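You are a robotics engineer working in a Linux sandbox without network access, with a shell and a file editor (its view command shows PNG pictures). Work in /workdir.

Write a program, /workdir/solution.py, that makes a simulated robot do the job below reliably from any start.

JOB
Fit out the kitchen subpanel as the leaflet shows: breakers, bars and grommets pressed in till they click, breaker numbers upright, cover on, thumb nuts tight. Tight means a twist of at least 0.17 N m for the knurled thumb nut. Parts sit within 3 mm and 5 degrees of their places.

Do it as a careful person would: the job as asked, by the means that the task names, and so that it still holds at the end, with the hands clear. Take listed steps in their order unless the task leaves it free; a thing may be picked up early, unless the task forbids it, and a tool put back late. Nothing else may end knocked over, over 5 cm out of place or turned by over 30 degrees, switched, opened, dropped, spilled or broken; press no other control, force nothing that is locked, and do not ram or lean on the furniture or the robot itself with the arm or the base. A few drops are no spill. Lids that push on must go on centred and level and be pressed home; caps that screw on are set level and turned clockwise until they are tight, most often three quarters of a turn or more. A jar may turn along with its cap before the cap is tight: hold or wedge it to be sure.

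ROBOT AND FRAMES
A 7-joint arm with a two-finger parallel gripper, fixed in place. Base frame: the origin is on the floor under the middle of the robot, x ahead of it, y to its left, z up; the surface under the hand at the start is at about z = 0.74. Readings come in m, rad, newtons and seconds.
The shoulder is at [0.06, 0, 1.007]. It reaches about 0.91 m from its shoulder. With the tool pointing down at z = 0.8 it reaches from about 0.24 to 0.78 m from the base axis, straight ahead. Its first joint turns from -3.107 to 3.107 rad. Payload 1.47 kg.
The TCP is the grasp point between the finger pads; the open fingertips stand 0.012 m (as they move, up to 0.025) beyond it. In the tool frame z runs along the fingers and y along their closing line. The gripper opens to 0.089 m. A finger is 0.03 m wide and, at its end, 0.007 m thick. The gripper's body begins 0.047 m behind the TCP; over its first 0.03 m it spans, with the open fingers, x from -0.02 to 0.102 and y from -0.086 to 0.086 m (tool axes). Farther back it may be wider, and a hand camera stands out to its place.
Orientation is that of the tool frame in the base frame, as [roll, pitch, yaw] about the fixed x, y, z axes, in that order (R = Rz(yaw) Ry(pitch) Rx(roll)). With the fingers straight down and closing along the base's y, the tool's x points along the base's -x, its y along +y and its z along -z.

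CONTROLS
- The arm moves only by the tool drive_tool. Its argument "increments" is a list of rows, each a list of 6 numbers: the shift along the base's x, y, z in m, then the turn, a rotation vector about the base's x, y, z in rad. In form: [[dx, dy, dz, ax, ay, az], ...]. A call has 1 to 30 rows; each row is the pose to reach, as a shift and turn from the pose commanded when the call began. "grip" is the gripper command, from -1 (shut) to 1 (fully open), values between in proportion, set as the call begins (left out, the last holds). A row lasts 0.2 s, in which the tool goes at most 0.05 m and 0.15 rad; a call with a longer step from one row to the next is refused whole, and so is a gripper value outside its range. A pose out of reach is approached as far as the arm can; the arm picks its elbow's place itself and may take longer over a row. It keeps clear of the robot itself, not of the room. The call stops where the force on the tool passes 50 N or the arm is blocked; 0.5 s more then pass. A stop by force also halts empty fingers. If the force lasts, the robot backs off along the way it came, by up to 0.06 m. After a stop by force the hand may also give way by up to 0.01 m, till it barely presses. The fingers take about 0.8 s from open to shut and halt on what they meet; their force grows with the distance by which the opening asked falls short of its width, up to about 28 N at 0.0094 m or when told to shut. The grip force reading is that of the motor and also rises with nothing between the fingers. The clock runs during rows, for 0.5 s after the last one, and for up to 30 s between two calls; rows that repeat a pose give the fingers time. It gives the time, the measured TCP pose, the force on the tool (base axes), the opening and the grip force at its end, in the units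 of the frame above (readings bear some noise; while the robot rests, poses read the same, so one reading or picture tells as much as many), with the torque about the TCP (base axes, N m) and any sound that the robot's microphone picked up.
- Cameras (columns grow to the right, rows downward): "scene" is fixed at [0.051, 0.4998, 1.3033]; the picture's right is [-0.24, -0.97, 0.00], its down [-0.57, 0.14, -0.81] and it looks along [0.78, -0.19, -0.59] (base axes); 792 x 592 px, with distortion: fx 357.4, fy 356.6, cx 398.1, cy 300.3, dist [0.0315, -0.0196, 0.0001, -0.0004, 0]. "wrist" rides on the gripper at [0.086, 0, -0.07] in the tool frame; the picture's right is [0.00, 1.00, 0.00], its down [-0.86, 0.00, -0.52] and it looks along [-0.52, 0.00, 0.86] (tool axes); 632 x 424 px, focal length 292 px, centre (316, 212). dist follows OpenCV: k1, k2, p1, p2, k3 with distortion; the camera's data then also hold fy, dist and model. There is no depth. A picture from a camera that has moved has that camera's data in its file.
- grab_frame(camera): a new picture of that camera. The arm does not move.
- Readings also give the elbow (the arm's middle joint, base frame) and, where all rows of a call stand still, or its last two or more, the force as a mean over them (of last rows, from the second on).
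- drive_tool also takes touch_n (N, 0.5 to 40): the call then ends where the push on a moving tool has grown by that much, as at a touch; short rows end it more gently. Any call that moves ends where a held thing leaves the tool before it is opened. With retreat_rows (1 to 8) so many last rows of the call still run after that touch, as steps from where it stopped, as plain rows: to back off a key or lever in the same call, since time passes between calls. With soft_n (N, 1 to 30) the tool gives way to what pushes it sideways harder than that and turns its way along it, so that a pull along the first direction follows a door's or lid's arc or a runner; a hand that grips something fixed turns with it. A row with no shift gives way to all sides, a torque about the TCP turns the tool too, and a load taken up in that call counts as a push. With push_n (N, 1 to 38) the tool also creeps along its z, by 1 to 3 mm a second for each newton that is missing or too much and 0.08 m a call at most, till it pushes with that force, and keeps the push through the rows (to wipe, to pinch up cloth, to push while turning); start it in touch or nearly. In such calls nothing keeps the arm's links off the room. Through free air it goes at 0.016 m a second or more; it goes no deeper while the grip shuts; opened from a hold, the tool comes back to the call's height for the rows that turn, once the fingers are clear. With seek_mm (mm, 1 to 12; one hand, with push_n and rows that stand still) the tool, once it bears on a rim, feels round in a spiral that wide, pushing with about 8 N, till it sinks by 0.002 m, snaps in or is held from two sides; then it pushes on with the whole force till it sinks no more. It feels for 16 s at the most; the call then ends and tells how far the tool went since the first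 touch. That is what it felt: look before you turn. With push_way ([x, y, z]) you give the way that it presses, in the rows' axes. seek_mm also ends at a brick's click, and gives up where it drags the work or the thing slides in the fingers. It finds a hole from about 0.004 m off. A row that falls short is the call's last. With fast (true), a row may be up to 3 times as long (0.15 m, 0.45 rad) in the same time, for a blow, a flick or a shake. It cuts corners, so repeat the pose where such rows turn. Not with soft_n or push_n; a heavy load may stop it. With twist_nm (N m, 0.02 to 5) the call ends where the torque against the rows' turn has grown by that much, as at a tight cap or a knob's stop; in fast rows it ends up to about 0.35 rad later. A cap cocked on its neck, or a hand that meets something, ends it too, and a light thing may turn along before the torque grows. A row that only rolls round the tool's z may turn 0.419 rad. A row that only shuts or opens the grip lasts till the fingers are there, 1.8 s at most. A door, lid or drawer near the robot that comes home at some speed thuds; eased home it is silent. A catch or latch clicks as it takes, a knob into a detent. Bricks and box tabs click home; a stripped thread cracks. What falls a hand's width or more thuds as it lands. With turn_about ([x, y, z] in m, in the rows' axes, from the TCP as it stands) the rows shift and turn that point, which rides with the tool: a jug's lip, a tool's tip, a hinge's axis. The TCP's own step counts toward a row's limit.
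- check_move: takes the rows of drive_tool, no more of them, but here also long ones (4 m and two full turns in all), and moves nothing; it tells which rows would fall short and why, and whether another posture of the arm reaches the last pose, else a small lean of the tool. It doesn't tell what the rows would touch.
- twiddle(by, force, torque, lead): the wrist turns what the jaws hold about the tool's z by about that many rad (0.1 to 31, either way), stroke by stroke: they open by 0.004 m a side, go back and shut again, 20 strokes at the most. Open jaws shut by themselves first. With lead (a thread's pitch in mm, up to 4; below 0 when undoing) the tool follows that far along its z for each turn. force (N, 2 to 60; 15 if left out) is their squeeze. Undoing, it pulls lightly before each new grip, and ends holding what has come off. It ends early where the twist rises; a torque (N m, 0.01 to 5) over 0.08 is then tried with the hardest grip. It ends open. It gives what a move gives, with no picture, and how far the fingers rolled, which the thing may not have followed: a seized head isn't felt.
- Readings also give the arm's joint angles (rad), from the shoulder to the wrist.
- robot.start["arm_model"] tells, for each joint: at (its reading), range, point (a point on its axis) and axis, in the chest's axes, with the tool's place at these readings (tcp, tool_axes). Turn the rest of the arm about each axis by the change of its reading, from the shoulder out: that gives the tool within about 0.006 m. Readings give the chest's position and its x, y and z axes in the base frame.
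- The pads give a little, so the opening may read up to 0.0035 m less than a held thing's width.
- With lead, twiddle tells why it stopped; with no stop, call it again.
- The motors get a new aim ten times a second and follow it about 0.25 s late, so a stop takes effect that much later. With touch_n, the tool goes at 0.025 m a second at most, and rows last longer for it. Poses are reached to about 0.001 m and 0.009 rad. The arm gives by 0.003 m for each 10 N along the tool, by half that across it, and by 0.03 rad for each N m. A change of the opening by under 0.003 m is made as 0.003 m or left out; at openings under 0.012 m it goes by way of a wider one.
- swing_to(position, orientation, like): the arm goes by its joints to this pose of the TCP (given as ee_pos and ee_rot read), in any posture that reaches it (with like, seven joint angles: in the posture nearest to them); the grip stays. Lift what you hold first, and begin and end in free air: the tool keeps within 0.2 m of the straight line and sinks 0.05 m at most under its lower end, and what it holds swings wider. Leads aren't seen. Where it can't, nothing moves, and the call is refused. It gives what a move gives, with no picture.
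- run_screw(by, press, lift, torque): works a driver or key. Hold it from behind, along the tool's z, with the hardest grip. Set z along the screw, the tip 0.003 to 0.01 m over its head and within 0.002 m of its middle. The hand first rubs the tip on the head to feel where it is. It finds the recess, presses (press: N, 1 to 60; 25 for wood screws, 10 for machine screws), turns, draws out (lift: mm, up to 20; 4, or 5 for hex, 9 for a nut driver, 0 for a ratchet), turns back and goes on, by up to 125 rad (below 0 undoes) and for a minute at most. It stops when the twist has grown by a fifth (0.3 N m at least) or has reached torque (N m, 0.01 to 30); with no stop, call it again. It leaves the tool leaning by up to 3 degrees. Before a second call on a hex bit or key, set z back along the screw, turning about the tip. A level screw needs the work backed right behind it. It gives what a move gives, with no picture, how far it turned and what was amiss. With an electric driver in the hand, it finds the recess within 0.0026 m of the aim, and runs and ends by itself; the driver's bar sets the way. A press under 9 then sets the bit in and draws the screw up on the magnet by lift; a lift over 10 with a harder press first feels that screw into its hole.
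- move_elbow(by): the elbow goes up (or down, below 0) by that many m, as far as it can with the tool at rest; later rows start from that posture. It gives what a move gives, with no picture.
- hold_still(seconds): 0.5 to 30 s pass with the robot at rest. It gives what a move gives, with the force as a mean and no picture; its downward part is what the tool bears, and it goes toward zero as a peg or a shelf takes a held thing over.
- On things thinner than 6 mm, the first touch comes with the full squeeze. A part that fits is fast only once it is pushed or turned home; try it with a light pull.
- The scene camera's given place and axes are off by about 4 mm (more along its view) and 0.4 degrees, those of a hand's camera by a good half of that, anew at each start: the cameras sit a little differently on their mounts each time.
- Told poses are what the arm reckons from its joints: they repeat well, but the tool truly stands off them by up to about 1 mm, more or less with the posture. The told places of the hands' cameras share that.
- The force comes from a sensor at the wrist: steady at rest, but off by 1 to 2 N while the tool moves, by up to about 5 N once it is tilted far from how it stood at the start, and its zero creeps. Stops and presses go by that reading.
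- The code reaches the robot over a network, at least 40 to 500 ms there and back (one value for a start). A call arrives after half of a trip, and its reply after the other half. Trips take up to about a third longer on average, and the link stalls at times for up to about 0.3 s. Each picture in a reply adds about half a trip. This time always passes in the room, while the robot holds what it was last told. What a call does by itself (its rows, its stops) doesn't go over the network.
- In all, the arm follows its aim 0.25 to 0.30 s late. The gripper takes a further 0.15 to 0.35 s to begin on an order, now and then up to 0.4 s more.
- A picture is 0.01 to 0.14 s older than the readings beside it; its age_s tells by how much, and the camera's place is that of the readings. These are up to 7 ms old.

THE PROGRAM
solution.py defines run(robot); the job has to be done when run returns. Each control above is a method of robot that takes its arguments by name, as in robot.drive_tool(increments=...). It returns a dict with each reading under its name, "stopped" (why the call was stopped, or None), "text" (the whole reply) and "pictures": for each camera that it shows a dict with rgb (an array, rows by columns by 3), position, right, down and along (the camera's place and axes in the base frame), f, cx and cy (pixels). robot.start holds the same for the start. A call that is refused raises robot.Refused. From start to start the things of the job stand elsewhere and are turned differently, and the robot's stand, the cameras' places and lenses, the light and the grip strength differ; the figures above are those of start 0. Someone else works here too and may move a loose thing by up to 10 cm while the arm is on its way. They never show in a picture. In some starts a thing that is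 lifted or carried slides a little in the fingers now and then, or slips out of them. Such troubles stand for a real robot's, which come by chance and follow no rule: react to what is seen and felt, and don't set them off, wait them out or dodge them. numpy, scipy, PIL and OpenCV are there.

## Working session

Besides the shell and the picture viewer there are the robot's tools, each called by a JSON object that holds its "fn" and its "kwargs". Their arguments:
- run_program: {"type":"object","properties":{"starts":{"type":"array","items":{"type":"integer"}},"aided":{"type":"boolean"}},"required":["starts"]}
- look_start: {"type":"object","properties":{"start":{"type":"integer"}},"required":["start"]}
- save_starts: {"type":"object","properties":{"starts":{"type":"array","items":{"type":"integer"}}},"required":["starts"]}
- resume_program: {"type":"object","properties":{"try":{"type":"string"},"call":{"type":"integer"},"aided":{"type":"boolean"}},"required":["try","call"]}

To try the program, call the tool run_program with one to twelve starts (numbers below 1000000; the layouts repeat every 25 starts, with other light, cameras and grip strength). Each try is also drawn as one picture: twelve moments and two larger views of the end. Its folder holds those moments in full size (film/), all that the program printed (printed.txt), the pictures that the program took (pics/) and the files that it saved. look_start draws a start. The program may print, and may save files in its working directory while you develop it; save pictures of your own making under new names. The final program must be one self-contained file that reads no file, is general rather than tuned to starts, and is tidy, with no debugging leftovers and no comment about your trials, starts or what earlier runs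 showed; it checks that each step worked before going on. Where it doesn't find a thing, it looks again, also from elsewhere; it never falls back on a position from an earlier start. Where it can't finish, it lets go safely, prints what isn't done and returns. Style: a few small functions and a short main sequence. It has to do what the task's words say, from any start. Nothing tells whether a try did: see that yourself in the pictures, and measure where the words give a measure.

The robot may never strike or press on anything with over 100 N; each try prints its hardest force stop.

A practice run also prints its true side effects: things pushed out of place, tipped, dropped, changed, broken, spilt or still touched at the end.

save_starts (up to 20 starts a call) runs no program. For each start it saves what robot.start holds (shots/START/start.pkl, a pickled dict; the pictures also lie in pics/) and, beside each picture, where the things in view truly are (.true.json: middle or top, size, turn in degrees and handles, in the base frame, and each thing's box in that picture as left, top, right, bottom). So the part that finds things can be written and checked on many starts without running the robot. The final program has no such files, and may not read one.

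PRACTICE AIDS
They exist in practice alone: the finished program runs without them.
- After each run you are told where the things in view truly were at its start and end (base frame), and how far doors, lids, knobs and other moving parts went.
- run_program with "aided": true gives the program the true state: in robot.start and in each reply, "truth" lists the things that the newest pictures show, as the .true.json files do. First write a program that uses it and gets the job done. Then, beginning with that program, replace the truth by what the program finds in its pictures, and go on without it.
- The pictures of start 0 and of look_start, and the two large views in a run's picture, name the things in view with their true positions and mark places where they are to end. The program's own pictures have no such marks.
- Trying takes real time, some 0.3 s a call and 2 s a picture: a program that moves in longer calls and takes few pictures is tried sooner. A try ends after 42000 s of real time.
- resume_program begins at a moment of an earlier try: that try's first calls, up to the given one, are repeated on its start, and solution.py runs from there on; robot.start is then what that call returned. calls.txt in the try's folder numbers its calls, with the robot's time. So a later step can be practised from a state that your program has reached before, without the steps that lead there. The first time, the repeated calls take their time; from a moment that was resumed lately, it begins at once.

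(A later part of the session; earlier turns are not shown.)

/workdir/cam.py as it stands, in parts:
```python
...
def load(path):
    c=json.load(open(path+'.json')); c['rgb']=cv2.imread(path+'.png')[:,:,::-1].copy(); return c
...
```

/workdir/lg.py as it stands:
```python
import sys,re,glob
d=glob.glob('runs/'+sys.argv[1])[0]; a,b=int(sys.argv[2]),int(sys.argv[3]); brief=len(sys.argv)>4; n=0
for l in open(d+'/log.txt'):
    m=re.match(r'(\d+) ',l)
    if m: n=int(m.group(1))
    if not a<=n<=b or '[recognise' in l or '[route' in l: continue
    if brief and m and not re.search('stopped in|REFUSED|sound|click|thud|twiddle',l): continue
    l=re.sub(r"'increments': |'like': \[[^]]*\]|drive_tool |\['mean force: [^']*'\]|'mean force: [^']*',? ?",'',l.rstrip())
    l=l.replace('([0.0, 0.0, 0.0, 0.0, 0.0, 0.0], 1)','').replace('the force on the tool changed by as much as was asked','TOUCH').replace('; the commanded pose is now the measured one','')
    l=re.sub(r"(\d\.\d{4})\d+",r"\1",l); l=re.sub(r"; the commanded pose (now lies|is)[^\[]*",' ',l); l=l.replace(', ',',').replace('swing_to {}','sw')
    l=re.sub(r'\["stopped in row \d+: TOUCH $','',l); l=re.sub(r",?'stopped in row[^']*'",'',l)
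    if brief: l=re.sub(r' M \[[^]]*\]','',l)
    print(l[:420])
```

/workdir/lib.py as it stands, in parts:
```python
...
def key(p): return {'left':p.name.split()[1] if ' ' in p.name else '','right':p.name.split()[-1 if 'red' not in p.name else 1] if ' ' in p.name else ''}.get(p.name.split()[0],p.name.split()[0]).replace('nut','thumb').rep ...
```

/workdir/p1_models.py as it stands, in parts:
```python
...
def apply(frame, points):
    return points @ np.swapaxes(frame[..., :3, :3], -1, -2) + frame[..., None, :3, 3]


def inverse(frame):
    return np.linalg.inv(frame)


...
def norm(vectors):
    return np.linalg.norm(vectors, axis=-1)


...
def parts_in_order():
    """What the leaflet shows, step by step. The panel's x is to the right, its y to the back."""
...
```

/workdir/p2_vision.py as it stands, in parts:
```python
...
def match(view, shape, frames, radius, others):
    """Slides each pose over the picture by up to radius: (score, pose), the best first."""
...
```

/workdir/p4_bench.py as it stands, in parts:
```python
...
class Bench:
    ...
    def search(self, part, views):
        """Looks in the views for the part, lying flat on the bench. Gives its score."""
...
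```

{"fn": "run_program", "kwargs": {"starts": [59,51,52,56,60,63,64,65,66,67,68,72], "aided": true}}

```text
start 59: the program ran to its end; ended at 2398 s after 854 calls; force stops 0; side effects: none; picture: runs/016_start59/film.png
truly, at the start (base frame, m): steel panel cover middle [0.528, 0.076, 0.764], turned -40.0 degrees; grey double breaker middle [0.307, 0.725, 0.771], turned -125.0 degrees; red breaker middle [0.15, 0.346, 0.752], turned 166.0 degrees; blue breaker middle [0.243, 0.494, 0.752], turned 140.0 degrees; red breaker middle [0.059, 0.403, 0.752], turned 78.0 degrees; yellow breaker middle [0.155, 0.541, 0.752], turned -142.0 degrees; white neutral bar middle [0.674, 0.283, 0.747], turned 128.0 degrees; green ground bar middle [0.744, 0.213, 0.747], turned 5.0 degrees; cable grommet middle [0.289, 0.208, 0.748], turned 172.0 degrees; cable grommet middle [0.494, 0.373, 0.748], turned 55.0 degrees; knurled thumb nut middle [0.194, 0.602, 0.748], turned 3.0 degrees; knurled thumb nut middle [0.092, 0.483, 0.748], turned -134.0 degrees; chrome bell cover middle [0.636, -0.071, 0.758], turned -45.0 degrees; chrome bell cover middle [0.7, -0.007, 0.758], turned -45.0 degrees; brass bonnet nut middle [0.689, -0.124, 0.747], turned -45.0 degrees; brass bonnet nut middle [0.746, -0.067, 0.747], turned -45.0 degrees
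truly, at the end (base frame, m): steel panel cover middle [0.342, 0.35, 0.814], turned -45.0 degrees; grey double breaker middle [0.321, 0.407, 0.793], turned -45.0 degrees; red breaker middle [0.39, 0.338, 0.793], turned -45.0 degrees; blue breaker middle [0.37, 0.358, 0.793], turned -45.0 degrees; red breaker middle [0.351, 0.378, 0.793], turned -45.0 degrees; yellow breaker middle [0.41, 0.318, 0.793], turned -45.0 degrees; cable grommet middle [0.319, 0.249, 0.788], turned -45.0 degrees; cable grommet middle [0.241, 0.326, 0.788], turned 135.0 degrees; knurled thumb nut middle [0.383, 0.246, 0.813], turned -70.0 degrees; knurled thumb nut middle [0.239, 0.39, 0.813], turned -138.0 degrees; subpanel leaflet middle [0.529, 0.544, 0.873], turned -42.0 degrees; chrome bell cover middle [0.7, -0.007, 0.758], turned -45.0 degrees
DROP blue breaker box
blue breaker: it slipped out of the fingers
DROP yellow breaker box
yellow breaker: it slipped out of the fingers
yellow breaker: the grip missed
yellow breaker: it was not found
yellow breaker: it is not where it was
yellow breaker: it was not found
green bar: it did not click
DROP left grommet cover
left grommet: it slipped out of the fingers
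left grommet: the grip missed
right grommet: it slipped out of the fingers
NOT DONE []

start 51: the program ran to its end; ended at 2008 s after 748 calls; force stops 0; side effects: none; picture: runs/016_start51/film.png
truly, at the start (base frame, m): steel panel cover middle [0.557, 0.078, 0.763], turned -49.0 degrees; grey double breaker middle [0.122, 0.629, 0.771], turned -154.0 degrees; red breaker middle [0.411, 0.476, 0.771], turned -126.0 degrees; blue breaker middle [0.351, 0.688, 0.752], turned -74.0 degrees; red breaker middle [0.216, 0.477, 0.752], turned -146.0 degrees; yellow breaker middle [0.098, 0.42, 0.752], turned 121.0 degrees; white neutral bar middle [0.28, 0.214, 0.747], turned -51.0 degrees; green ground bar middle [0.516, 0.295, 0.747], turned -130.0 degrees; cable grommet middle [0.477, 0.39, 0.748], turned -127.0 degrees; cable grommet middle [0.735, 0.23, 0.748], turned -68.0 degrees; knurled thumb nut middle [0.316, 0.597, 0.748], turned -53.0 degrees; knurled thumb nut middle [0.057, 0.526, 0.748], turned 34.0 degrees; chrome bell cover middle [0.636, -0.071, 0.758], turned -45.0 degrees; chrome bell cover middle [0.7, -0.007, 0.758], turned -45.0 degrees; brass bonnet nut middle [0.689, -0.124, 0.747], turned -45.0 degrees
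truly, at the end (base frame, m): steel panel cover middle [0.343, 0.35, 0.814], turned -45.0 degrees; grey double breaker middle [0.321, 0.407, 0.793], turned -45.0 degrees; red breaker middle [0.39, 0.338, 0.793], turned -45.0 degrees; blue breaker middle [0.37, 0.358, 0.793], turned -45.0 degrees; red breaker middle [0.351, 0.378, 0.793], turned -45.0 degrees; yellow breaker middle [0.41, 0.318, 0.793], turned -45.0 degrees; cable grommet middle [0.319, 0.249, 0.788], turned -45.0 degrees; cable grommet middle [0.241, 0.326, 0.788], turned 135.0 degrees; knurled thumb nut middle [0.383, 0.246, 0.813], turned -172.0 degrees; knurled thumb nut middle [0.239, 0.39, 0.813], turned -52.0 degrees; subpanel leaflet middle [0.606, 0.504, 0.873], turned -39.0 degrees; chrome bell cover middle [0.7, -0.007, 0.758], turned -45.0 degrees; chrome bell cover middle [0.636, -0.071, 0.758], turned -45.0 degrees
left red breaker: it slipped out of the fingers
blue breaker: the arm does not get there
right red breaker: it slipped out of the fingers
DROP white bar box
white bar: it slipped out of the fingers
white bar: something is in the way of the fingers
DROP green bar box
green bar: it slipped out of the fingers
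green bar: there is no way to take it
the green bar could not be fitted
left grommet: the grip missed
left grommet: it slipped out of the fingers
DROP left nut cover
left nut: it slipped out of the fingers
left nut: the grip missed
DROP right nut rim
right nut: it slipped out of the fingers
NOT DONE ['green bar']

start 52: the program ran to its end; ended at 5139 s after 1382 calls; force stops 0; side effects: none; picture: runs/016_start52/film.png
truly, at the start (base frame, m): steel panel cover middle [0.427, 0.047, 0.764], turned -84.0 degrees; grey double breaker middle [0.576, 0.574, 0.771], turned -168.0 degrees; red breaker middle [0.352, 0.665, 0.752], turned 1.0 degrees; blue breaker middle [0.423, 0.567, 0.752], turned -126.0 degrees; red breaker middle [0.622, 0.32, 0.771], turned -176.0 degrees; yellow breaker middle [0.351, 0.448, 0.752], turned 148.0 degrees; white neutral bar middle [0.568, 0.118, 0.755], turned -90.0 degrees; green ground bar middle [0.724, -0.056, 0.747], turned 62.0 degrees; cable grommet middle [0.637, 0.189, 0.748], turned -109.0 degrees; cable grommet middle [0.732, 0.092, 0.748], turned -7.0 degrees; knurled thumb nut middle [0.549, 0.491, 0.748], turned -39.0 degrees; knurled thumb nut middle [0.51, 0.562, 0.748], turned -34.0 degrees; subpanel leaflet middle [0.786, 0.365, 0.873], turned -86.0 degrees
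truly, at the end (base frame, m): steel panel cover middle [0.49, 0.305, 0.814], turned -90.0 degrees; grey double breaker middle [0.515, 0.361, 0.793], turned -90.0 degrees; red breaker middle [0.515, 0.319, 0.793], turned -90.0 degrees; blue breaker middle [0.515, 0.291, 0.793], turned -90.0 degrees; red breaker middle [0.515, 0.263, 0.793], turned -90.0 degrees; yellow breaker middle [0.515, 0.235, 0.793], turned -90.0 degrees; cable grommet middle [0.402, 0.25, 0.788], turned -90.0 degrees; cable grommet middle [0.402, 0.36, 0.788], turned -90.0 degrees; knurled thumb nut middle [0.445, 0.203, 0.813], turned -93.0 degrees; knurled thumb nut middle [0.445, 0.407, 0.813], turned 109.0 degrees; subpanel leaflet middle [0.786, 0.365, 0.873], turned -86.0 degrees; chrome bell cover middle [0.4, -0.2, 0.758], turned -90.0 degrees; chrome bell cover middle [0.49, -0.2, 0.758], turned -90.0 degrees
DROP grey breaker box
grey breaker: it slipped out of the fingers
DROP white bar box
white bar: it slipped out of the fingers
white bar: it was not found
white bar: it is not where it was
white bar: it was not found
the white bar could not be fitted
DROP left grommet box
left grommet: it slipped out of the fingers
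left grommet: it does not go into its place
NOT DONE ['white bar']

start 56: the program ran to its end; ended at 5376 s after 1420 calls; force stops 0; side effects: none; picture: runs/016_start56/film.png
truly, at the start (base frame, m): steel panel cover middle [0.437, 0.178, 0.764], turned -45.0 degrees; grey double breaker middle [0.053, 0.501, 0.771], turned -125.0 degrees; red breaker middle [0.195, 0.682, 0.752], turned 69.0 degrees; blue breaker middle [0.077, 0.736, 0.752], turned 0.0 degrees; red breaker middle [-0.005, 0.636, 0.752], turned -19.0 degrees; yellow breaker middle [0.13, 0.578, 0.752], turned -36.0 degrees; white neutral bar middle [0.265, 0.604, 0.747], turned -44.0 degrees; green ground bar middle [0.586, 0.307, 0.755], turned -53.0 degrees; cable grommet middle [0.512, 0.311, 0.748], turned 142.0 degrees; cable grommet middle [0.639, 0.189, 0.748], turned -114.0 degrees; knurled thumb nut middle [0.421, 0.455, 0.748], turned 47.0 degrees; knurled thumb nut middle [0.317, 0.76, 0.748], turned -168.0 degrees; chrome bell cover middle [0.566, 0.0, 0.758], turned -45.0 degrees; chrome bell cover middle [0.629, 0.064, 0.758], turned -45.0 degrees
truly, at the end (base frame, m): steel panel cover middle [0.386, 0.217, 0.814], turned -54.0 degrees; grey double breaker middle [0.25, 0.478, 0.793], turned -45.0 degrees; red breaker middle [0.32, 0.409, 0.793], turned -45.0 degrees; blue breaker middle [0.3, 0.429, 0.793], turned -45.0 degrees; red breaker middle [0.28, 0.448, 0.793], turned -45.0 degrees; yellow breaker middle [0.339, 0.389, 0.793], turned -45.0 degrees; white neutral bar middle [0.203, 0.419, 0.77], turned 135.0 degrees; green ground bar middle [0.271, 0.351, 0.77], turned 135.0 degrees; cable grommet middle [0.171, 0.397, 0.788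], turned 135.0 degrees; cable grommet middle [0.248, 0.319, 0.788], turned -45.0 degrees; knurled thumb nut middle [0.312, 0.317, 0.813], turned -13.0 degrees; knurled thumb nut middle [0.322, 0.761, 0.748], turned -175.0 degrees; subpanel leaflet middle [0.504, 0.581, 0.873], turned -44.0 degrees; chrome bell cover middle [0.566, 0.0, 0.758], turned -45.0 degrees; chrome bell cover middle [0.629, 0.064, 0.758], turned -45.0 degrees
white bar: it slipped out of the fingers
DROP green bar box
green bar: it slipped out of the fingers
DROP right grommet cover
right grommet: it slipped out of the fingers
DROP cover own
cover: it slipped out of the fingers
cover: something is in the way of the fingers
cover: it was not found
cover: it is not where it was
cover: it was not found
the cover could not be fitted
left nut: the grip missed
left nut: there is no way to take it
the left nut could not be fitted
right nut: it does not go into its place
NOT DONE ['cover', 'left nut']

start 60: the program ran to its end; ended at 2112 s after 748 calls; force stops 0; side effects: none; picture: runs/016_start60/film.png
truly, at the start (base frame, m): steel panel cover middle [0.489, -0.102, 0.764], turned 95.0 degrees; grey double breaker middle [0.659, 0.452, 0.771], turned -74.0 degrees; red breaker middle [0.396, 0.319, 0.752], turned -136.0 degrees; blue breaker middle [0.449, 0.554, 0.752], turned -44.0 degrees; red breaker middle [0.529, 0.407, 0.752], turned -134.0 degrees; yellow breaker middle [0.375, 0.437, 0.752], turned 68.0 degrees; white neutral bar middle [0.688, 0.156, 0.747], turned -92.0 degrees; green ground bar middle [0.732, -0.049, 0.747], turned 36.0 degrees; cable grommet middle [0.684, 0.075, 0.748], turned 39.0 degrees; cable grommet middle [0.671, -0.133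, 0.748], turned -61.0 degrees; knurled thumb nut middle [0.588, 0.523, 0.748], turned 93.0 degrees; knurled thumb nut middle [0.421, 0.177, 0.748], turned -26.0 degrees
truly, at the end (base frame, m): steel panel cover middle [0.54, 0.204, 0.814], turned -90.0 degrees; grey double breaker middle [0.565, 0.261, 0.793], turned -90.0 degrees; red breaker middle [0.565, 0.163, 0.793], turned -90.0 degrees; blue breaker middle [0.565, 0.191, 0.793], turned -90.0 degrees; red breaker middle [0.565, 0.219, 0.793], turned -90.0 degrees; yellow breaker middle [0.565, 0.135, 0.793], turned -90.0 degrees; cable grommet middle [0.452, 0.26, 0.788], turned -90.0 degrees; cable grommet middle [0.452, 0.15, 0.788], turned 90.0 degrees; knurled thumb nut middle [0.495, 0.103, 0.813], turned -36.0 degrees; knurled thumb nut middle [0.495, 0.307, 0.813], turned 18.0 degrees; subpanel leaflet middle [0.838, 0.232, 0.873], turned -84.0 degrees; chrome bell cover middle [0.45, -0.3, 0.758], turned -90.0 degrees; chrome bell cover middle [0.54, -0.3, 0.758], turned -90.0 degrees
DROP blue breaker rim
blue breaker: it slipped out of the fingers
right red breaker: it slipped out of the fingers
DROP white bar box
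white bar: it slipped out of the fingers
white bar: it was not found
white bar: there is no way to take it
the white bar could not be fitted
DROP left grommet cover
left grommet: it slipped out of the fingers
NOT DONE ['white bar']

start 63: the program ran to its end; ended at 2737 s after 1016 calls; force stops 1, the hardest at 50 N; side effects: subpanel red1 on the floor; picture: runs/016_start63/film.png
truly, at the start (base frame, m): steel panel cover middle [0.284, -0.402, 0.764], turned -135.0 degrees; grey double breaker middle [0.79, -0.171, 0.771], turned -48.0 degrees; red breaker middle [0.631, 0.025, 0.752], turned 63.0 degrees; blue breaker middle [0.717, 0.093, 0.752], turned -97.0 degrees; red breaker middle [0.783, -0.061, 0.752], turned 123.0 degrees; yellow breaker middle [0.67, -0.112, 0.752], turned 2.0 degrees; white neutral bar middle [0.396, -0.193, 0.747], turned -138.0 degrees; green ground bar middle [0.428, -0.514, 0.747], turned 119.0 degrees; cable grommet middle [0.37, -0.605, 0.748], turned -113.0 degrees; cable grommet middle [0.475, -0.46, 0.748], turned -104.0 degrees; knurled thumb nut middle [0.719, -0.23, 0.748], turned 20.0 degrees; knurled thumb nut middle [0.515, -0.08, 0.748], turned 56.0 degrees
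truly, at the end (base frame, m): steel panel cover middle [0.528, -0.237, 0.814], turned -135.0 degrees; grey double breaker middle [0.584, -0.215, 0.793], turned -135.0 degrees; red breaker middle [0.554, -0.245, 0.793], turned -135.0 degrees; blue breaker middle [0.535, -0.264, 0.793], turned -135.0 degrees; yellow breaker middle [0.495, -0.304, 0.793], turned -135.0 degrees; cable grommet middle [0.425, -0.213, 0.788], turned -135.0 degrees; cable grommet middle [0.503, -0.135, 0.788], turned -135.0 degrees; knurled thumb nut middle [0.567, -0.133, 0.813], turned 28.0 degrees; knurled thumb nut middle [0.422, -0.277, 0.813], turned -96.0 degrees; subpanel leaflet middle [0.689, -0.508, 0.873], turned -129.0 degrees
left red breaker: it slipped out of the fingers
right red breaker: it slipped out of the fingers
DROP right red breaker cover
right red breaker: it was not found
the right red breaker could not be fitted
DROP yellow breaker cover
yellow breaker: it slipped out of the fingers
DROP left grommet box
left grommet: it slipped out of the fingers
cover: it slipped out of the fingers
right nut: it slipped out of the fingers
DROP right nut rim
right nut: the grip missed
right nut: it slipped out of the fingers
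right nut: it was not found
right nut: there is no way to take it
the right nut could not be fitted
NOT DONE ['right red breaker', 'right nut']

start 64: the program ran to its end; ended at 1590 s after 621 calls; force stops 4, the hardest at 60 N; side effects: none; picture: runs/016_start64/film.png
truly, at the start (base frame, m): steel panel cover middle [0.408, 0.206, 0.764], turned -36.0 degrees; grey double breaker middle [0.062, 0.527, 0.771], turned 159.0 degrees; red breaker middle [0.202, 0.767, 0.752], turned -73.0 degrees; blue breaker middle [0.108, 0.749, 0.752], turned -5.0 degrees; red breaker middle [0.13, 0.605, 0.752], turned 50.0 degrees; yellow breaker middle [0.037, 0.704, 0.752], turned -80.0 degrees; white neutral bar middle [0.671, 0.294, 0.747], turned -162.0 degrees; green ground bar middle [0.592, 0.353, 0.747], turned -26.0 degrees; cable grommet middle [0.468, 0.371, 0.748], turned -28.0 degrees; cable grommet middle [0.569, 0.261, 0.748], turned 138.0 degrees; knurled thumb nut middle [0.111, 0.411, 0.748], turned 149.0 degrees; knurled thumb nut middle [0.008, 0.573, 0.748], turned -28.0 degrees; chrome bell cover middle [0.566, 0.0, 0.758], turned -45.0 degrees; chrome bell cover middle [0.629, 0.064, 0.758], turned -45.0 degrees; brass bonnet nut middle [0.619, -0.053, 0.747], turned -45.0 degrees
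truly, at the end (base frame, m): steel panel cover middle [0.39, 0.203, 0.785], turned -36.0 degrees; grey double breaker middle [0.25, 0.478, 0.793], turned -45.0 degrees; red breaker middle [0.32, 0.409, 0.793], turned -45.0 degrees; blue breaker middle [0.3, 0.429, 0.793], turned -45.0 degrees; red breaker middle [0.28, 0.448, 0.793], turned -45.0 degrees; yellow breaker middle [0.339, 0.389, 0.793], turned -45.0 degrees; white neutral bar middle [0.203, 0.419, 0.77], turned 135.0 degrees; green ground bar middle [0.271, 0.351, 0.77], turned -45.0 degrees; cable grommet middle [0.248, 0.319, 0.788], turned -45.0 degrees; cable grommet middle [0.171, 0.397, 0.788], turned 135.0 degrees; knurled thumb nut middle [0.111, 0.411, 0.748], turned 149.0 degrees; knurled thumb nut middle [0.462, 0.194, 0.748], turned -55.0 degrees; subpanel leaflet middle [0.456, 0.626, 0.873], turned -51.0 degrees; chrome bell cover middle [0.629, 0.064, 0.758], turned -45.0 degrees; chrome bell cover middle [0.566, 0.0, 0.758], turned -45.0 degrees
DROP green bar part
green bar: it slipped out of the fingers
DROP left grommet part
left grommet: it slipped out of the fingers
DROP cover own
cover: it slipped out of the fingers
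cover: it was not found
cover: something is in the way of the fingers
cover: it is not where it was
cover: something is in the way of the fingers
the cover could not be fitted
DROP left nut cover
left nut: it slipped out of the fingers
left nut: something is in the way of the fingers
left nut: the arm was the force on the tool passed its limit at 56 N (the readings are from after the stop); the commanded pose is now the measured one
the left nut could not be fitted
NOT DONE ['cover', 'left nut', 'right nut']

start 65: the program ran to its end; ended at 1741 s after 730 calls; force stops 0; side effects: none; picture: runs/016_start65/film.png
truly, at the start (base frame, m): steel panel cover middle [0.385, -0.233, 0.764], turned -90.0 degrees; grey double breaker middle [0.566, 0.265, 0.771], turned 128.0 degrees; red breaker middle [0.293, 0.15, 0.752], turned 6.0 degrees; blue breaker middle [0.489, 0.4, 0.752], turned 22.0 degrees; red breaker middle [0.723, 0.328, 0.752], turned -118.0 degrees; yellow breaker middle [0.397, 0.236, 0.752], turned 79.0 degrees; white neutral bar middle [0.529, -0.258, 0.747], turned -82.0 degrees; green ground bar middle [0.639, -0.26, 0.747], turned -50.0 degrees; cable grommet middle [0.48, 0.22, 0.748], turned 95.0 degrees; cable grommet middle [0.642, -0.329, 0.748], turned -168.0 degrees; knurled thumb nut middle [0.57, 0.138, 0.748], turned 13.0 degrees; knurled thumb nut middle [0.379, 0.334, 0.748], turned 10.0 degrees; subpanel leaflet middle [0.741, 0.029, 0.873], turned -92.0 degrees
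truly, at the end (base frame, m): steel panel cover middle [0.44, 0.054, 0.814], turned -90.0 degrees; grey double breaker middle [0.465, 0.111, 0.793], turned -90.0 degrees; red breaker middle [0.465, 0.013, 0.793], turned -90.0 degrees; blue breaker middle [0.465, 0.041, 0.793], turned -90.0 degrees; red breaker middle [0.465, 0.069, 0.793], turned -90.0 degrees; yellow breaker middle [0.465, -0.015, 0.793], turned -90.0 degrees; cable grommet middle [0.351, 0.0, 0.788], turned -90.0 degrees; cable grommet middle [0.352, 0.11, 0.788], turned -90.0 degrees; knurled thumb nut middle [0.395, -0.047, 0.813], turned -26.0 degrees; knurled thumb nut middle [0.395, 0.157, 0.813], turned 67.0 degrees; subpanel leaflet middle [0.741, 0.029, 0.873], turned -92.0 degrees; chrome bell cover middle [0.44, -0.45, 0.758], turned -90.0 degrees; chrome bell cover middle [0.35, -0.45, 0.758], turned -90.0 degrees
DROP left red breaker box
left red breaker: it slipped out of the fingers
DROP blue breaker part
blue breaker: it slipped out of the fingers
DROP right red breaker cover
right red breaker: it slipped out of the fingers
white bar: it is not where it was
DROP green bar rim
green bar: it slipped out of the fingers
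cover: it does not go into its place
NOT DONE []

start 66: the program ran to its end; ended at 2083 s after 827 calls; force stops 0; side effects: none; picture: runs/016_start66/film.png
truly, at the start (base frame, m): steel panel cover middle [0.435, -0.083, 0.764], turned -90.0 degrees; grey double breaker middle [0.51, 0.458, 0.771], turned 52.0 degrees; red breaker middle [0.32, 0.365, 0.752], turned -178.0 degrees; blue breaker middle [0.484, 0.551, 0.752], turned 44.0 degrees; red breaker middle [0.347, 0.216, 0.752], turned 3.0 degrees; yellow breaker middle [0.371, 0.492, 0.771], turned -111.0 degrees; white neutral bar middle [0.626, -0.137, 0.747], turned -136.0 degrees; green ground bar middle [0.593, -0.045, 0.747], turned 158.0 degrees; cable grommet middle [0.616, 0.066, 0.748], turned 127.0 degrees; cable grommet middle [0.616, 0.24, 0.748], turned -88.0 degrees; knurled thumb nut middle [0.595, 0.433, 0.748], turned 73.0 degrees; knurled thumb nut middle [0.443, 0.366, 0.748], turned -68.0 degrees; subpanel leaflet middle [0.767, 0.27, 0.873], turned -88.0 degrees
truly, at the end (base frame, m): steel panel cover middle [0.489, 0.206, 0.814], turned -90.0 degrees; grey double breaker middle [0.515, 0.261, 0.793], turned -90.0 degrees; red breaker middle [0.515, 0.163, 0.793], turned -90.0 degrees; blue breaker middle [0.515, 0.191, 0.793], turned -90.0 degrees; red breaker middle [0.515, 0.219, 0.793], turned -90.0 degrees; yellow breaker middle [0.515, 0.135, 0.793], turned -90.0 degrees; cable grommet middle [0.402, 0.15, 0.788], turned 90.0 degrees; cable grommet middle [0.402, 0.26, 0.788], turned -90.0 degrees; knurled thumb nut middle [0.445, 0.307, 0.813], turned 20.0 degrees; knurled thumb nut middle [0.551, 0.26, 0.813], turned -79.0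 degrees; subpanel leaflet middle [0.77, 0.272, 0.873], turned -87.0 degrees
DROP grey breaker part
grey breaker: it slipped out of the fingers
DROP left red breaker box
left red breaker: it slipped out of the fingers
DROP cover own
cover: it slipped out of the fingers
DROP right nut box
right nut: it slipped out of the fingers
right nut: the grip missed
right nut: it was not found
right nut: the grip missed
right nut: it is not where it was
right nut: it was not found
right nut: it is not where it was
right nut: it was not found
right nut: the grip missed
the right nut could not be fitted
NOT DONE ['right nut']

start 67: the program ran to its end; ended at 2829 s after 847 calls; force stops 1, the hardest at 50 N; side effects: none; picture: runs/016_start67/film.png
truly, at the start (base frame, m): steel panel cover middle [0.437, 0.178, 0.764], turned -45.0 degrees; grey double breaker middle [0.067, 0.515, 0.771], turned 179.0 degrees; red breaker middle [0.139, 0.33, 0.771], turned 45.0 degrees; blue breaker middle [0.058, 0.688, 0.752], turned -66.0 degrees; red breaker middle [0.115, 0.628, 0.752], turned 125.0 degrees; yellow breaker middle [-0.002, 0.448, 0.752], turned -138.0 degrees; white neutral bar middle [0.694, 0.379, 0.747], turned -26.0 degrees; green ground bar middle [0.663, 0.27, 0.747], turned 30.0 degrees; cable grommet middle [0.588, 0.373, 0.748], turned 3.0 degrees; cable grommet middle [0.584, 0.297, 0.748], turned 71.0 degrees; knurled thumb nut middle [0.276, 0.585, 0.748], turned -65.0 degrees; knurled thumb nut middle [0.163, 0.543, 0.748], turned 162.0 degrees; subpanel leaflet middle [0.397, 0.662, 0.873], turned -43.0 degrees
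truly, at the end (base frame, m): steel panel cover middle [0.245, 0.335, 0.816], turned -31.0 degrees; grey double breaker middle [0.25, 0.478, 0.793], turned -45.0 degrees; red breaker middle [0.32, 0.409, 0.793], turned -45.0 degrees; blue breaker middle [0.3, 0.429, 0.793], turned -45.0 degrees; red breaker middle [0.28, 0.448, 0.793], turned -45.0 degrees; yellow breaker middle [0.339, 0.389, 0.793], turned -45.0 degrees; white neutral bar middle [0.203, 0.419, 0.77], turned 135.0 degrees; green ground bar middle [0.271, 0.351, 0.77], turned 135.0 degrees; cable grommet middle [0.171, 0.397, 0.788], turned 135.0 degrees; cable grommet middle [0.248, 0.319, 0.788], turned 135.0 degrees; knurled thumb nut middle [0.312, 0.317, 0.813], turned 137.0 degrees; knurled thumb nut middle [0.168, 0.461, 0.813], turned 106.0 degrees; subpanel leaflet middle [0.397, 0.662, 0.873], turned -43.0 degrees; chrome bell cover middle [0.566, 0.0, 0.758], turned -45.0 degrees; chrome bell cover middle [0.629, 0.064, 0.758], turned -45.0 degrees
DROP grey breaker box
grey breaker: it slipped out of the fingers
grey breaker: something is in the way of the fingers
grey breaker: the grip missed
DROP right red breaker cover
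right red breaker: it slipped out of the fingers
DROP right grommet box
right grommet: it slipped out of the fingers
right grommet: the grip missed
right grommet: it was not found
right grommet: it is not where it was
right grommet: the grip missed
right grommet: it was not found
right grommet: the grip missed
DROP cover own
cover: it slipped out of the fingers
cover: it was not found
cover: there is no way to take it
the cover could not be fitted
NOT DONE ['cover']

start 68: the program ran to its end; ended at 2535 s after 1071 calls; force stops 4, the hardest at 56 N; side effects: none; picture: runs/016_start68/film.png
truly, at the start (base frame, m): steel panel cover middle [0.437, 0.249, 0.764], turned -45.0 degrees; grey double breaker middle [0.176, 0.724, 0.771], turned -26.0 degrees; red breaker middle [0.1, 0.629, 0.752], turned -145.0 degrees; blue breaker middle [-0.024, 0.673, 0.752], turned 10.0 degrees; red breaker middle [0.367, 0.612, 0.752], turned 52.0 degrees; yellow breaker middle [0.146, 0.423, 0.752], turned -141.0 degrees; white neutral bar middle [0.642, 0.275, 0.747], turned 31.0 degrees; green ground bar middle [0.558, 0.406, 0.747], turned -69.0 degrees; cable grommet middle [0.488, 0.507, 0.748], turned 158.0 degrees; cable grommet middle [0.608, 0.342, 0.748], turned -34.0 degrees; knurled thumb nut middle [0.278, 0.654, 0.748], turned -78.0 degrees; knurled thumb nut middle [0.079, 0.712, 0.748], turned -138.0 degrees; subpanel leaflet middle [0.517, 0.679, 0.873], turned -43.0 degrees
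truly, at the end (base frame, m): steel panel cover middle [0.437, 0.249, 0.764], turned -45.0 degrees; grey double breaker middle [0.25, 0.549, 0.793], turned -45.0 degrees; red breaker middle [0.32, 0.479, 0.793], turned -45.0 degrees; blue breaker middle [0.3, 0.499, 0.793], turned -45.0 degrees; red breaker middle [0.277, 0.42, 0.774], turned -140.0 degrees; yellow breaker middle [0.339, 0.46, 0.793], turned -45.0 degrees; white neutral bar middle [0.203, 0.49, 0.77], turned -45.0 degrees; green ground bar middle [-0.006, 0.632, 0.747], turned -84.0 degrees; cable grommet middle [0.488, 0.507, 0.748], turned 158.0 degrees; cable grommet middle [0.608, 0.342, 0.748], turned -34.0 degrees; knurled thumb nut middle [0.278, 0.654, 0.748], turned -78.0 degrees; knurled thumb nut middle [0.079, 0.712, 0.748], turned -138.0 degrees
left red breaker: it slipped out of the fingers
DROP left red breaker box
left red breaker: it is not where it was
left red breaker: something is in the way of the fingers
left red breaker: it is not where it was
left red breaker: it slipped out of the fingers
left red breaker: it is not where it was
left red breaker: it slipped out of the fingers
left red breaker: the grip missed
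the left red breaker could not be fitted
blue breaker: something is in the way of the fingers
blue breaker: it is not where it was
DROP blue breaker box
blue breaker: it slipped out of the fingers
DROP yellow breaker box
yellow breaker: it slipped out of the fingers
yellow breaker: something is in the way of the fingers
yellow breaker: it is not where it was
DROP green bar cover
green bar: it slipped out of the fingers
green bar: it does not go into its place
green bar: it slipped out of the fingers
green bar: it does not go into its place
green bar: the arm was the held thing left the tool; the commanded pose is now the measured one
the green bar could not be fitted
NOT DONE ['left red breaker', 'green bar', 'left grommet', 'right grommet', 'cover', 'left nut', 'right nut']

start 72: the program ran to its end; ended at 2746 s after 914 calls; force stops 0; side effects: none; picture: runs/016_start72/film.png
truly, at the start (base frame, m): steel panel cover middle [0.494, 0.139, 0.764], turned 133.0 degrees; grey double breaker middle [0.216, 0.504, 0.771], turned 176.0 degrees; red breaker middle [0.178, 0.687, 0.752], turned -101.0 degrees; blue breaker middle [0.293, 0.594, 0.752], turned -136.0 degrees; red breaker middle [0.112, 0.581, 0.752], turned 140.0 degrees; yellow breaker middle [0.082, 0.455, 0.771], turned -78.0 degrees; white neutral bar middle [0.566, 0.278, 0.747], turned -27.0 degrees; green ground bar middle [0.631, 0.171, 0.755], turned -45.0 degrees; cable grommet middle [0.721, 0.339, 0.748], turned 156.0 degrees; cable grommet middle [0.652, 0.222, 0.748], turned 152.0 degrees; knurled thumb nut middle [0.315, 0.746, 0.748], turned -104.0 degrees; knurled thumb nut middle [0.295, 0.678, 0.748], turned -142.0 degrees; chrome bell cover middle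 [0.636, -0.071, 0.758], turned -45.0 degrees; chrome bell cover middle [0.7, -0.007, 0.758], turned -45.0 degrees
truly, at the end (base frame, m): steel panel cover middle [0.342, 0.351, 0.814], turned -45.0 degrees; grey double breaker middle [0.321, 0.407, 0.793], turned -45.0 degrees; red breaker middle [0.197, 0.631, 0.767], turned -30.0 degrees; blue breaker middle [0.37, 0.358, 0.793], turned -45.0 degrees; red breaker middle [0.351, 0.378, 0.793], turned -45.0 degrees; yellow breaker middle [0.41, 0.318, 0.793], turned -45.0 degrees; cable grommet middle [0.241, 0.326, 0.788], turned -45.0 degrees; cable grommet middle [0.319, 0.249, 0.788], turned 135.0 degrees; knurled thumb nut middle [0.383, 0.246, 0.813], turned -100.0 degrees; knurled thumb nut middle [0.239, 0.39, 0.813], turned 127.0 degrees; subpanel leaflet middle [0.525, 0.554, 0.873], turned -44.0 degrees
DROP right red breaker box
right red breaker: it slipped out of the fingers
right red breaker: it was not found
the right red breaker could not be fitted
DROP green bar rim
green bar: it slipped out of the fingers
DROP cover own
cover: it slipped out of the fingers
DROP left nut box
left nut: it slipped out of the fingers
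left nut: it is not where it was
NOT DONE ['right red breaker']
```

```bash
cd /workdir; cat > dr.py <<'E'
from lib import *
import re
P={p.name:p for p in parts_in_order()}
for d in sorted(glob.glob('runs/'+sys.argv[1]+'*')):
    L=pickle.load(open(d+'/log.pkl','rb')); panel=[l for l in L if l[0]=='state'][0][1]; lines=open(d+'/log.txt').read().split('\n'); PIC=[l for l in L if l[0]=='pic']; n=0
    for k,l in enumerate(lines):
        m=re.match(r'(\d+) ',l)
        if m: n=int(m.group(1))
        if l.startswith('DROP'):
            name=' '.join(l.split()[1:-1]); p=P[name]; before={tuple(t['centre']) for e in PIC if e[1]<n for t in e[4] or []}
            T=next((t for e in PIC if e[1]>n for t in e[4] or [] if key(p) in t['name'] and 'leaflet' not in t['name'] and tuple(t['centre']) not in before and min([norm(np.array(t['centre'])-b) for b in before])>.004),None)
            ev=''; e=n
            for x in lines[k+2:]:
                if x.startswith('MOVE') and name not in x and ev.endswith('.') : break
                m=re.match(r'(\d+) ',x)
                if m: e=int(m.group(1))
                if x.startswith('MOVE '+name): ev+='F' if 'True' in x else 'A' if 'astray' in x else 'm'
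                elif x.startswith('MOVE'): ev+='r'
                elif x.startswith('PUSH'): ev+='P'
                elif x.startswith('TROUBLE '+name): ev+={'grip':'g','not found':'?','not where':'w','no way':'X','in the way':'b','slipped':'s','its place':'p'}.get(next((w for w in('grip','not found','not where','no way','in the way','slipped','its place') if w in x),''),'t')
                elif x.startswith('TROUBLE'): break
                elif x.startswith('   seated'): ev+='.'; break
                if len(ev)>22: break
            print(d[-2:],n,name,l.split()[-1],T and ((apply(inverse(panel),np.array([T['centre']]))[0]*1e3).round().astype(int).tolist(),T['tilt']),ev)
E
python3 dr.py 016; grep -h TORQUE runs/016*/log.txt | cut -c1-200 | sed 's/; the commanded.*one//' | awk '{$1="";print}' | cut -c1-150 | head -20
```

```text
51 300 white bar box ([-14, -58, 29], 90) sAbAmF.
51 399 green bar box None sXXXXXXXXXXXXr
51 599 left nut cover None sAgAF.
51 683 right nut rim None sAF.
52 41 grey breaker box ([-23, -42, 58], 90) sAmF.
52 257 white bar box ([69, 78, 29], 0) s?????w???????rrr.
52 1073 left grommet box ([74, 13, 88], 180) sAmFpmmF.
56 266 green bar box ([51, -54, 29], 90) sAmF.
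56 378 right grommet cover ([354, -23, 15], 90) sAmFsF.
56 456 cover own ([207, -59, 55], 19) sFb?ww?????????r
59 138 blue breaker box ([47, -9, 60], 0) sAF.
59 248 yellow breaker box ([-46, -28, 50], 14) sAg?????w?AF.
59 598 left grommet cover ([229, -72, 23], 90) smgAmF.
60 118 blue breaker rim ([-329, -84, 12], 90) smF.
60 302 white bar box ([66, 76, 30], 0) s?XXXXXXXXXXrrr.
60 509 left grommet cover ([325, -70, 20], 149) sAmmF.
63 169 right red breaker cover ([482, -255, -728], 90) s???????????rr
63 405 yellow breaker cover ([351, -30, 26], 90) sAsAmF.
63 570 left grommet box ([-37, 25, 88], 120) sAmmmF.
63 802 right nut rim ([-115, 7, 72], 180) sAmmgmmgFs?XXXX
64 259 green bar part ([-241, 81, 7], 90) smmF.
64 337 left grommet part ([-348, -57, 9], 90) smmF.
64 447 cover own ([229, -70, 46], 14) s?FbFbwFbFbFbFbFbFbFbFb
64 582 left nut cover ([288, -22, 12], 50) sAbAt
65 53 left red breaker box ([-46, -34, 52], 103) sAmF.
65 138 blue breaker part ([381, 108, 11], 90) smF.
65 195 right red breaker cover ([279, 83, 11], 90) sAmF.
65 392 green bar rim ([-84, 160, 7], 90) smmF.
66 28 grey breaker part ([91, 163, 26], 90) smmF.
66 94 left red breaker box ([-144, 32, 39], 90) sAmF.
66 413 cover own ([258, -69, 24], 0) sF.
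66 478 right nut box ([-67, 64, 73], 0) sAgAg?Agw?w?AgAgAgAg
67 29 grey breaker box ([19, -23, 54], 76) sAbAgAmF.
67 221 right red breaker cover ([251, -15, 23], 65) sAmF.
67 464 right grommet box ([-12, 74, 68], 45) sAg?wAgAg?AgAgAF.
67 704 cover own ([25, -32, 88], 10) s?XXXXXXXXXXXXr.
68 67 left red breaker box ([52, -48, 35], 90) sAswwwAbwwAsAswAsAgr
68 284 blue breaker box ([29, 23, 43], 90) sAmF.
68 388 yellow breaker box ([-45, -28, 52], 15) sAbAbAbwAF.
68 562 green bar cover ([428, -58, 17], 90) sAsmFpFpFpFsFpFpFpFpFt
72 123 right red breaker box ([-55, 65, 78], 140) s???????????AAr.
72 501 green bar rim ([-219, 64, 7], 90) smmF.
72 668 cover own ([182, -6, 58], 21) sF.
72 720 left nut box ([-29, 79, 73], 180) swwAmmmF.
 left nut stopped in row 2: the torque grew by the amount asked -0.004 [-0.03, -0.23, -0.02]
 right nut stopped in row 2: the torque grew by the amount asked 0.0 [-0.16, -0.2, 0.03]
 left nut stopped in row 3: the torque grew by the amount asked -0.003 [-0.27, 0.01, 0.04]
 right nut None -0.294 [-0.12, 0.12, 0.14]
 right nut stopped in row 23: the torque grew by the amount asked -0.216 [0.13, -0.19, -0.11]
 left nut stopped in row 3: the torque grew by the amount asked -0.003 [0.09, 0.2, 0.03]
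 right nut None -0.298 [0.02, 0.01, 0.06]
 left nut stopped in row 20: the torque grew by the amount asked -0.188 [-0.01, 0.01, 0.1]
 right nut stopped in row 4: the torque grew by the amount asked -0.01 [0.14, -0.02, -0.04]
 left nut stopped in row 4: the torque grew by the amount asked -0.019 [0.14, -0.11, -0.14]
 left nut stopped in row 17: the torque grew by the amount asked -0.144 [0.5, 0.12, 0.11]
 right nut stopped in row 3: the torque grew by the amount asked -0.007 [0.08, -0.02, -0.08]
 left nut stopped in row 16: the torque grew by the amount asked -0.146 [0.09, 0.27, -0.02]
 left nut stopped in row 25: the torque grew by the amount asked -0.234 [0.04, -0.18, -0.04]
 right nut stopped in row 3: the torque grew by the amount asked -0.005 [0.04, -0.23, -0.03]
 left nut stopped in row 3: the torque grew by the amount asked -0.006 [0.2, -0.11, 0.03]
 right nut stopped in row 18: the torque grew by the amount asked -0.166 [0.28, -0.12, -0.01]
```

```bash
cd /workdir && python3 - <<'E'
from lib import *
import re
for d in sorted(glob.glob('runs/016*')):
    L=pickle.load(open(d+'/log.pkl','rb')); PIC={l[1]:l for l in L if l[0]=='pic'}; lines=open(d+'/log.txt').read().split('\n')
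    for k,l in enumerate(lines):
        if l.startswith('TORQUE'):
            n=int(lines[k-1].split()[0]); a,b=PIC[n-3],PIC[n+3]; tool=np.array(a[3]['ee_pos'])
            f=lambda e:min([t for t in e[4] if 'thumb' in t['name']],key=lambda t:norm(np.array(t['centre'][:2])-tool[:2]))
            w=re.search(r' w ([\d.]+) ([\d.]+)',lines[k-2]).groups(); w2=re.search(r' w ([\d.]+)',lines[k-1]).group(1)
            print(d[-2:],l.split()[1],'hand',re.search(r' (-?[\d.]+) \[',l).group(1),'nut',f(a)['yaw'],'->',f(b)['yaw'],f(b)['centre'][2],'w',w,w2)
E
grep -h "height" runs/01[56]*/log.txt | grep twist | awk '{print $2}' | sort -n | tr '\n' ' '
```

```text
0.6 0.7 0.7 0.8 0.9 0.9 1.0 1.0 1.1 1.1 1.1 1.1 1.1 1.2 1.2 1.2 1.2 1.2 1.3 1.3 1.3 1.4 1.4 1.4 1.5 1.5 1.5 1.5 1.5 1.6 1.6 1.7 1.7 1.7 1.8 1.8 1.9 1.9 2.2 Traceback (most recent call last):
  File "<stdin>", line 10, in <module>
  File "<stdin>", line 8, in <lambda>
ValueError: min() iterable argument is empty
```

```bash
cd /workdir && python3 - <<'E'
from lib import *
import re
for d in sorted(glob.glob('runs/016*')):
    L=pickle.load(open(d+'/log.pkl','rb')); PIC={l[1]:l for l in L if l[0]=='pic'}; lines=open(d+'/log.txt').read().split('\n')
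    for k,l in enumerate(lines):
        if l.startswith('TORQUE'):
            n=int(lines[k-1].split()[0]); tool=np.array(PIC[n-3][3]['ee_pos']); seq=[]
            for m,e in PIC.items():
                for t in e[4] or []:
                    if 'thumb' in t['name'] and norm(np.array(t['centre'][:2])-tool[:2])<.005 and t['centre'][2]<.815: seq.append((m,t['yaw']))
            w=re.search(r' w ([\d.]+) ([\d.]+)',lines[k-2]).groups(); w2=re.search(r' w ([\d.]+)',lines[k-1]).group(1)
            print(d[-2:],l.split()[1],n,'hand',re.search(r' (-?[\d.]+) \[',l).group(1),seq[-4:],'w',w,w2)
E
```

```text
51 left 736 hand -0.004 [] w ('0.0261', '28.4') 0.0261
51 right 745 hand 0.0 [] w ('0.0261', '27.5') 0.0261
52 left 1368 hand -0.003 [(1365, 110.0), (1371, 109.0), (1376, 109.0), (1382, 109.0)] w ('0.0255', '27.6') 0.0255
52 right 1379 hand -0.294 [(1365, -92.0), (1371, -92.0), (1376, -92.0), (1382, -93.0)] w ('0.0263', '27.5') 0.0269
56 right 1417 hand -0.216 [(1411, -13.0), (1414, -13.0), (1420, -13.0)] w ('0.0264', '27.8') 0.0251
59 left 842 hand -0.003 [(839, -137.0), (845, -138.0), (848, -138.0), (854, -138.0)] w ('0.0265', '27.9') 0.0265
59 right 851 hand -0.298 [(839, -69.0), (845, -69.0), (848, -69.0), (854, -70.0)] w ('0.0268', '27.4') 0.0259
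60 left 736 hand -0.188 [(733, 18.0), (739, 18.0), (742, 18.0), (748, 18.0)] w ('0.0264', '27.5') 0.0252
60 right 745 hand -0.01 [(733, -35.0), (739, -35.0), (742, -35.0), (748, -36.0)] w ('0.0264', '28.0') 0.0264
63 left 1013 hand -0.019 [(1004, 28.0), (1007, 28.0), (1010, 28.0), (1016, 28.0)] w ('0.0252', '28.3') 0.0252
65 left 718 hand -0.144 [(715, 74.0), (721, 67.0), (724, 67.0), (730, 67.0)] w ('0.0248', '27.6') 0.0248
65 right 727 hand -0.007 [(715, -26.0), (721, -26.0), (724, -26.0), (730, -26.0)] w ('0.0268', '28.2') 0.0268
66 left 824 hand -0.146 [(812, 20.0), (815, 20.0), (821, 20.0), (827, 20.0)] w ('0.0262', '28.6') 0.0252
67 left 835 hand -0.234 [(832, 106.0), (838, 106.0), (841, 106.0), (847, 106.0)] w ('0.0265', '27.5') 0.0248
67 right 844 hand -0.005 [(832, 137.0), (838, 137.0), (841, 137.0), (847, 137.0)] w ('0.0253', '28.3') 0.0253
72 left 902 hand -0.006 [(899, 128.0), (905, 127.0), (908, 127.0), (914, 127.0)] w ('0.026', '27.6') 0.026
72 right 911 hand -0.166 [(899, -100.0), (905, -100.0), (908, -100.0), (914, -100.0)] w ('0.0265', '28.1') 0.0252
```

```bash
cd /workdir && grep -A40 "MOVE left nut" runs/016_start65/log.txt | grep -E "twiddle|height|left|gauge|seated" | cut -c1-250 | head -14; python3 lg.py 016_start65 715 719 | cut -c1-230; echo; grep -h "twiddle.*twist" runs/01[56]*/log.txt | sed -E "s/.*F (\[[^]]*\]) M (\[[^]]*\]) w ([0-9.]+).*rolled: ([-0-9.]+).*strokes: ([0-9]+).*/\4,\5/" | tr '\n' ' '; cat runs/016_start65/calls.txt | sed -n '660,664p' | cut -c1-200
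```

```text
MOVE left nut 27 0.4 True tilt 0 
   gauge 0.72 [ 0.3 -0.1 -0.  -0.  -0.   0. ] 0.71 [ 0.4 -0.1 -0.2 -0.  -0.   0. ]
   left 6.9
668 twiddle {'by': 12.57, 'force': 20, 'torque': 0.24, 'lead': 1.0} t 1364.5 [0.395, 0.1571, 0.8389] F [-0.3, -1.1, 0.5] M [0.17, -0.04, 0.02] w 0.0384 0.0   ['fingers rolled: 12.566', 'strokes: 6']
   height 4.9 [ -0.2   0.6   5.9 -11.8  -8.3  -2.8] 
670 twiddle {'by': 12.57, 'force': 20, 'torque': 0.24, 'lead': 1.0} t 1416.7 [0.395, 0.1566, 0.8363] F [-0.2, -1.1, 0.4] M [0.17, 0.0, 0.03] w 0.0379 0.1   ['fingers rolled: 12.566', 'strokes: 6']
   height 2.9 [-0.2  0.1  3.3  5.7  9.8 -7.8] 
672 twiddle {'by': 12.57, 'force': 20, 'torque': 0.24, 'lead': 1.0} t 1476.1 [0.3952, 0.1568, 0.8326] F [-0.5, -0.8, 0.6] M [0.11, -0.06, 0.03] w 0.0379 0.0  the twist at the wrist rose to the torque asked for ['fingers rolled: 12.217', 'strokes: 7']
   height 0.9 [-0.   0.3 -0.4 -3.2  4.7  9.2] the twist at the wrist rose to the torque asked for
   seated [-0.   0.3 -0.4 -3.2  4.7  9.2]
   gauge 0.72 [-0.1 -0.1  0.  -0.  -0.   0. ] 0.72 [-0.1 -0.1  0.  -0.  -0.   0. ]
715 pic
716 {([-0.0,-0.0,-80.0,0.0,-0.0,-0.0],4),'touch_n': 6,'grip': -0.1} t 1714.7 [0.3951,0.1566,0.8341] F [-0.4,-1.6,0.6] M [0.23,-0.05,0.04] w 0.0396 0.0
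717 {,'grip': -1.0} t 1716.0 [0.3948,0.1569,0.8356] F [-1.4,-0.3,1.2] M [0.32,0.09,0.2] w 0.0248 27.6
718 {([0.0,0.0,0.0,-0.0,-0.0,-300.0],30),'twist_nm': 0.17} t 1722.1 [0.3949,0.1569,0.8355] F [-0.1,-1.4,0.7] M [0.5,0.12,0.11] w 0.0248 27.7  stopped in row 17: the torque grew by the amount asked
TORQUE left nut stopped in row 17: the torque grew by the amount asked -0.144 [0.5,0.12,0.11]
719 {,'grip': 0.01} t 1723.4 [0.3949,0.1569,0.8355] F [-0.1,-1.5,0.5] M [0.22,-0.01,0.03] w 0.0451 0.1

0.349,2 0.175,2 0.017,2 0.89,2 0.192,2 12.078,7 0.175,2 0.175,2 12.217,7 0.175,2 12.06,7 0.175,2 11.921,7 0.471,2 0.035,2 0.017,2 0.297,2 0.017,2 12.078,7 0.175,2 12.322,7 0.175,2 12.217,7 0.454,2 12.008,6 0.367,2 12.095,9 12.217,7 0.628,2 0.017,2 1.1,3 11.921,6 12.217,7 0.175,2 0.017,2 0.017,2 11.903,7 12.217,7 0.035,2 660 1303.1 s drive_tool
661 1305.6 s swing_to
662 1306.5 s drive_tool
663 1306.6 s grab_frame
664 1311.6 s drive_tool
```

```bash
cd /workdir && python3 - <<'E'
import glob,re
for d in sorted(glob.glob('runs/016*')):
    lines=open(d+'/log.txt').read().split('\n')
    for k,l in enumerate(lines):
        if l.startswith('TORQUE'):
            m=[eval(re.search(r' M (\[.*?\])',x).group(1))[2] for x in lines[k-3:k]]
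            print(d[-2:],l.split()[1],'zero',m[0],'shut',round(m[1]-m[0],2),'stop' if 'stopped' in l else 'none',end=' | ')
E
echo; grep -il "crack" runs/01[2-6]*/log.txt; grep -ho "heard: [a-z ]*" runs/01[56]*/log.txt | sort | uniq -c; grep -h "passed its limit" runs/016*/log.txt | grep -v TROUBLE | cut -c1-150; grep -l "passed its limit" runs/016*/log.txt
```

```text
51 left zero 0.02 shut 0.07 stop | 51 right zero 0.02 shut 0.19 stop | 52 left zero 0.0 shut 0.15 stop | 52 right zero -0.01 shut 0.0 none | 56 right zero -0.01 shut -0.03 stop | 59 left zero 0.01 shut 0.09 stop | 59 right zero 0.01 shut -0.1 none | 60 left zero 0.02 shut 0.02 stop | 60 right zero 0.01 shut 0.18 stop | 63 left zero 0.02 shut -0.02 stop | 65 left zero 0.04 shut 0.16 stop | 65 right zero 0.04 shut 0.1 stop | 66 left zero -0.01 shut -0.11 stop | 67 left zero -0.03 shut -0.03 stop | 67 right zero -0.03 shut 0.0 stop | 72 left zero -0.02 shut -0.02 stop | 72 right zero -0.03 shut -0.1 stop | 
    206 heard: snap
     15 heard: thud
900 twiddle {'by': 12.57, 'force': 20, 'torque': 0.24, 'lead': 1.0} t 2218.7 [0.4266, -0.2793, 0.8416] F [-16.3, -7.1, 12.2] M [-0.19, 0.25, 0.05] w 0
   height -4.8 [  3.2  -2.1   8.  -12.   22.  -10. ] the force on the tool passed its limit at 50 N (the readings are from after the stop); the comman
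618 drive_tool {'increments': ([0.0, 0.0, 90.0, 0.0, 0.0, 0.0], 4)} t 1585.7 [0.3075, 0.336, 0.8285] F [-3.2, -3.0, 12.1] M [-0.16, -0.07, -0.01] w 0.
619 swing_to {'like': [0.94, 0.44, 0.03, 1.78, -0.48, 1.39, 2.54]} t 1587.2 [0.3085, 0.3367, 0.8276] F [-3.0, 1.3, 1.3] M [-0.03, 0.01, -0.14] w 0.005
620 drive_tool {'increments': ([0.0, 0.0, 80.0, 0.0, 0.0, 0.0], 4)} t 1588.4 [0.3085, 0.3361, 0.8296] F [-0.5, 2.8, 0.3] M [0.04, -0.06, 0.02] w 0.005
621 swing_to {'like': [1.13, 0.27, 0.0, 1.9, -0.36, 1.44, 2.57]} t 1589.5 [0.3086, 0.338, 0.8404] F [0.6, 1.9, 1.7] M [-0.1, 0.04, -0.03] w 0.0 20.3 0
57 drive_tool {'increments': ([0.0, 0.0, 0.0, 0.0, 0.0, 0.0], 1), 'grip': -1.0} t 192.1 [0.2402, 0.3756, 0.8334] F [0.4, 0.5, 4.4] M [0.13, 0.12, 0.01
85 drive_tool {'increments': ([0.0, 0.0, 90.0, 0.0, 0.0, 0.0], 4)} t 197.9 [0.2452, 0.4151, 0.7911] F [2.4, 1.9, -0.2] M [-0.13, 0.19, -0.01] w 0.0535
183 drive_tool {'increments': ([0.0, 0.0, 90.0, 0.0, 0.0, 0.0], 4)} t 619.3 [0.2453, 0.4136, 0.795] F [0.5, 1.2, 0.2] M [-0.19, 0.09, 0.01] w 0.058 0.
204 drive_tool {'increments': ([0.0, 0.0, 90.0, 0.0, 0.0, 0.0], 4)} t 713.9 [0.2402, 0.4132, 0.7954] F [0.6, 0.3, -0.1] M [-0.08, 0.12, -0.02] w 0.062
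243 drive_tool {'increments': ([0.0, 0.0, 90.0, 0.0, 0.0, 0.0], 4)} t 881.9 [0.24, 0.4143, 0.7954] F [0.3, 0.5, 0.5] M [-0.06, 0.08, -0.03] w 0.0655 0
runs/016_start63/log.txt
runs/016_start64/log.txt
runs/016_start67/log.txt
runs/016_start68/log.txt
```

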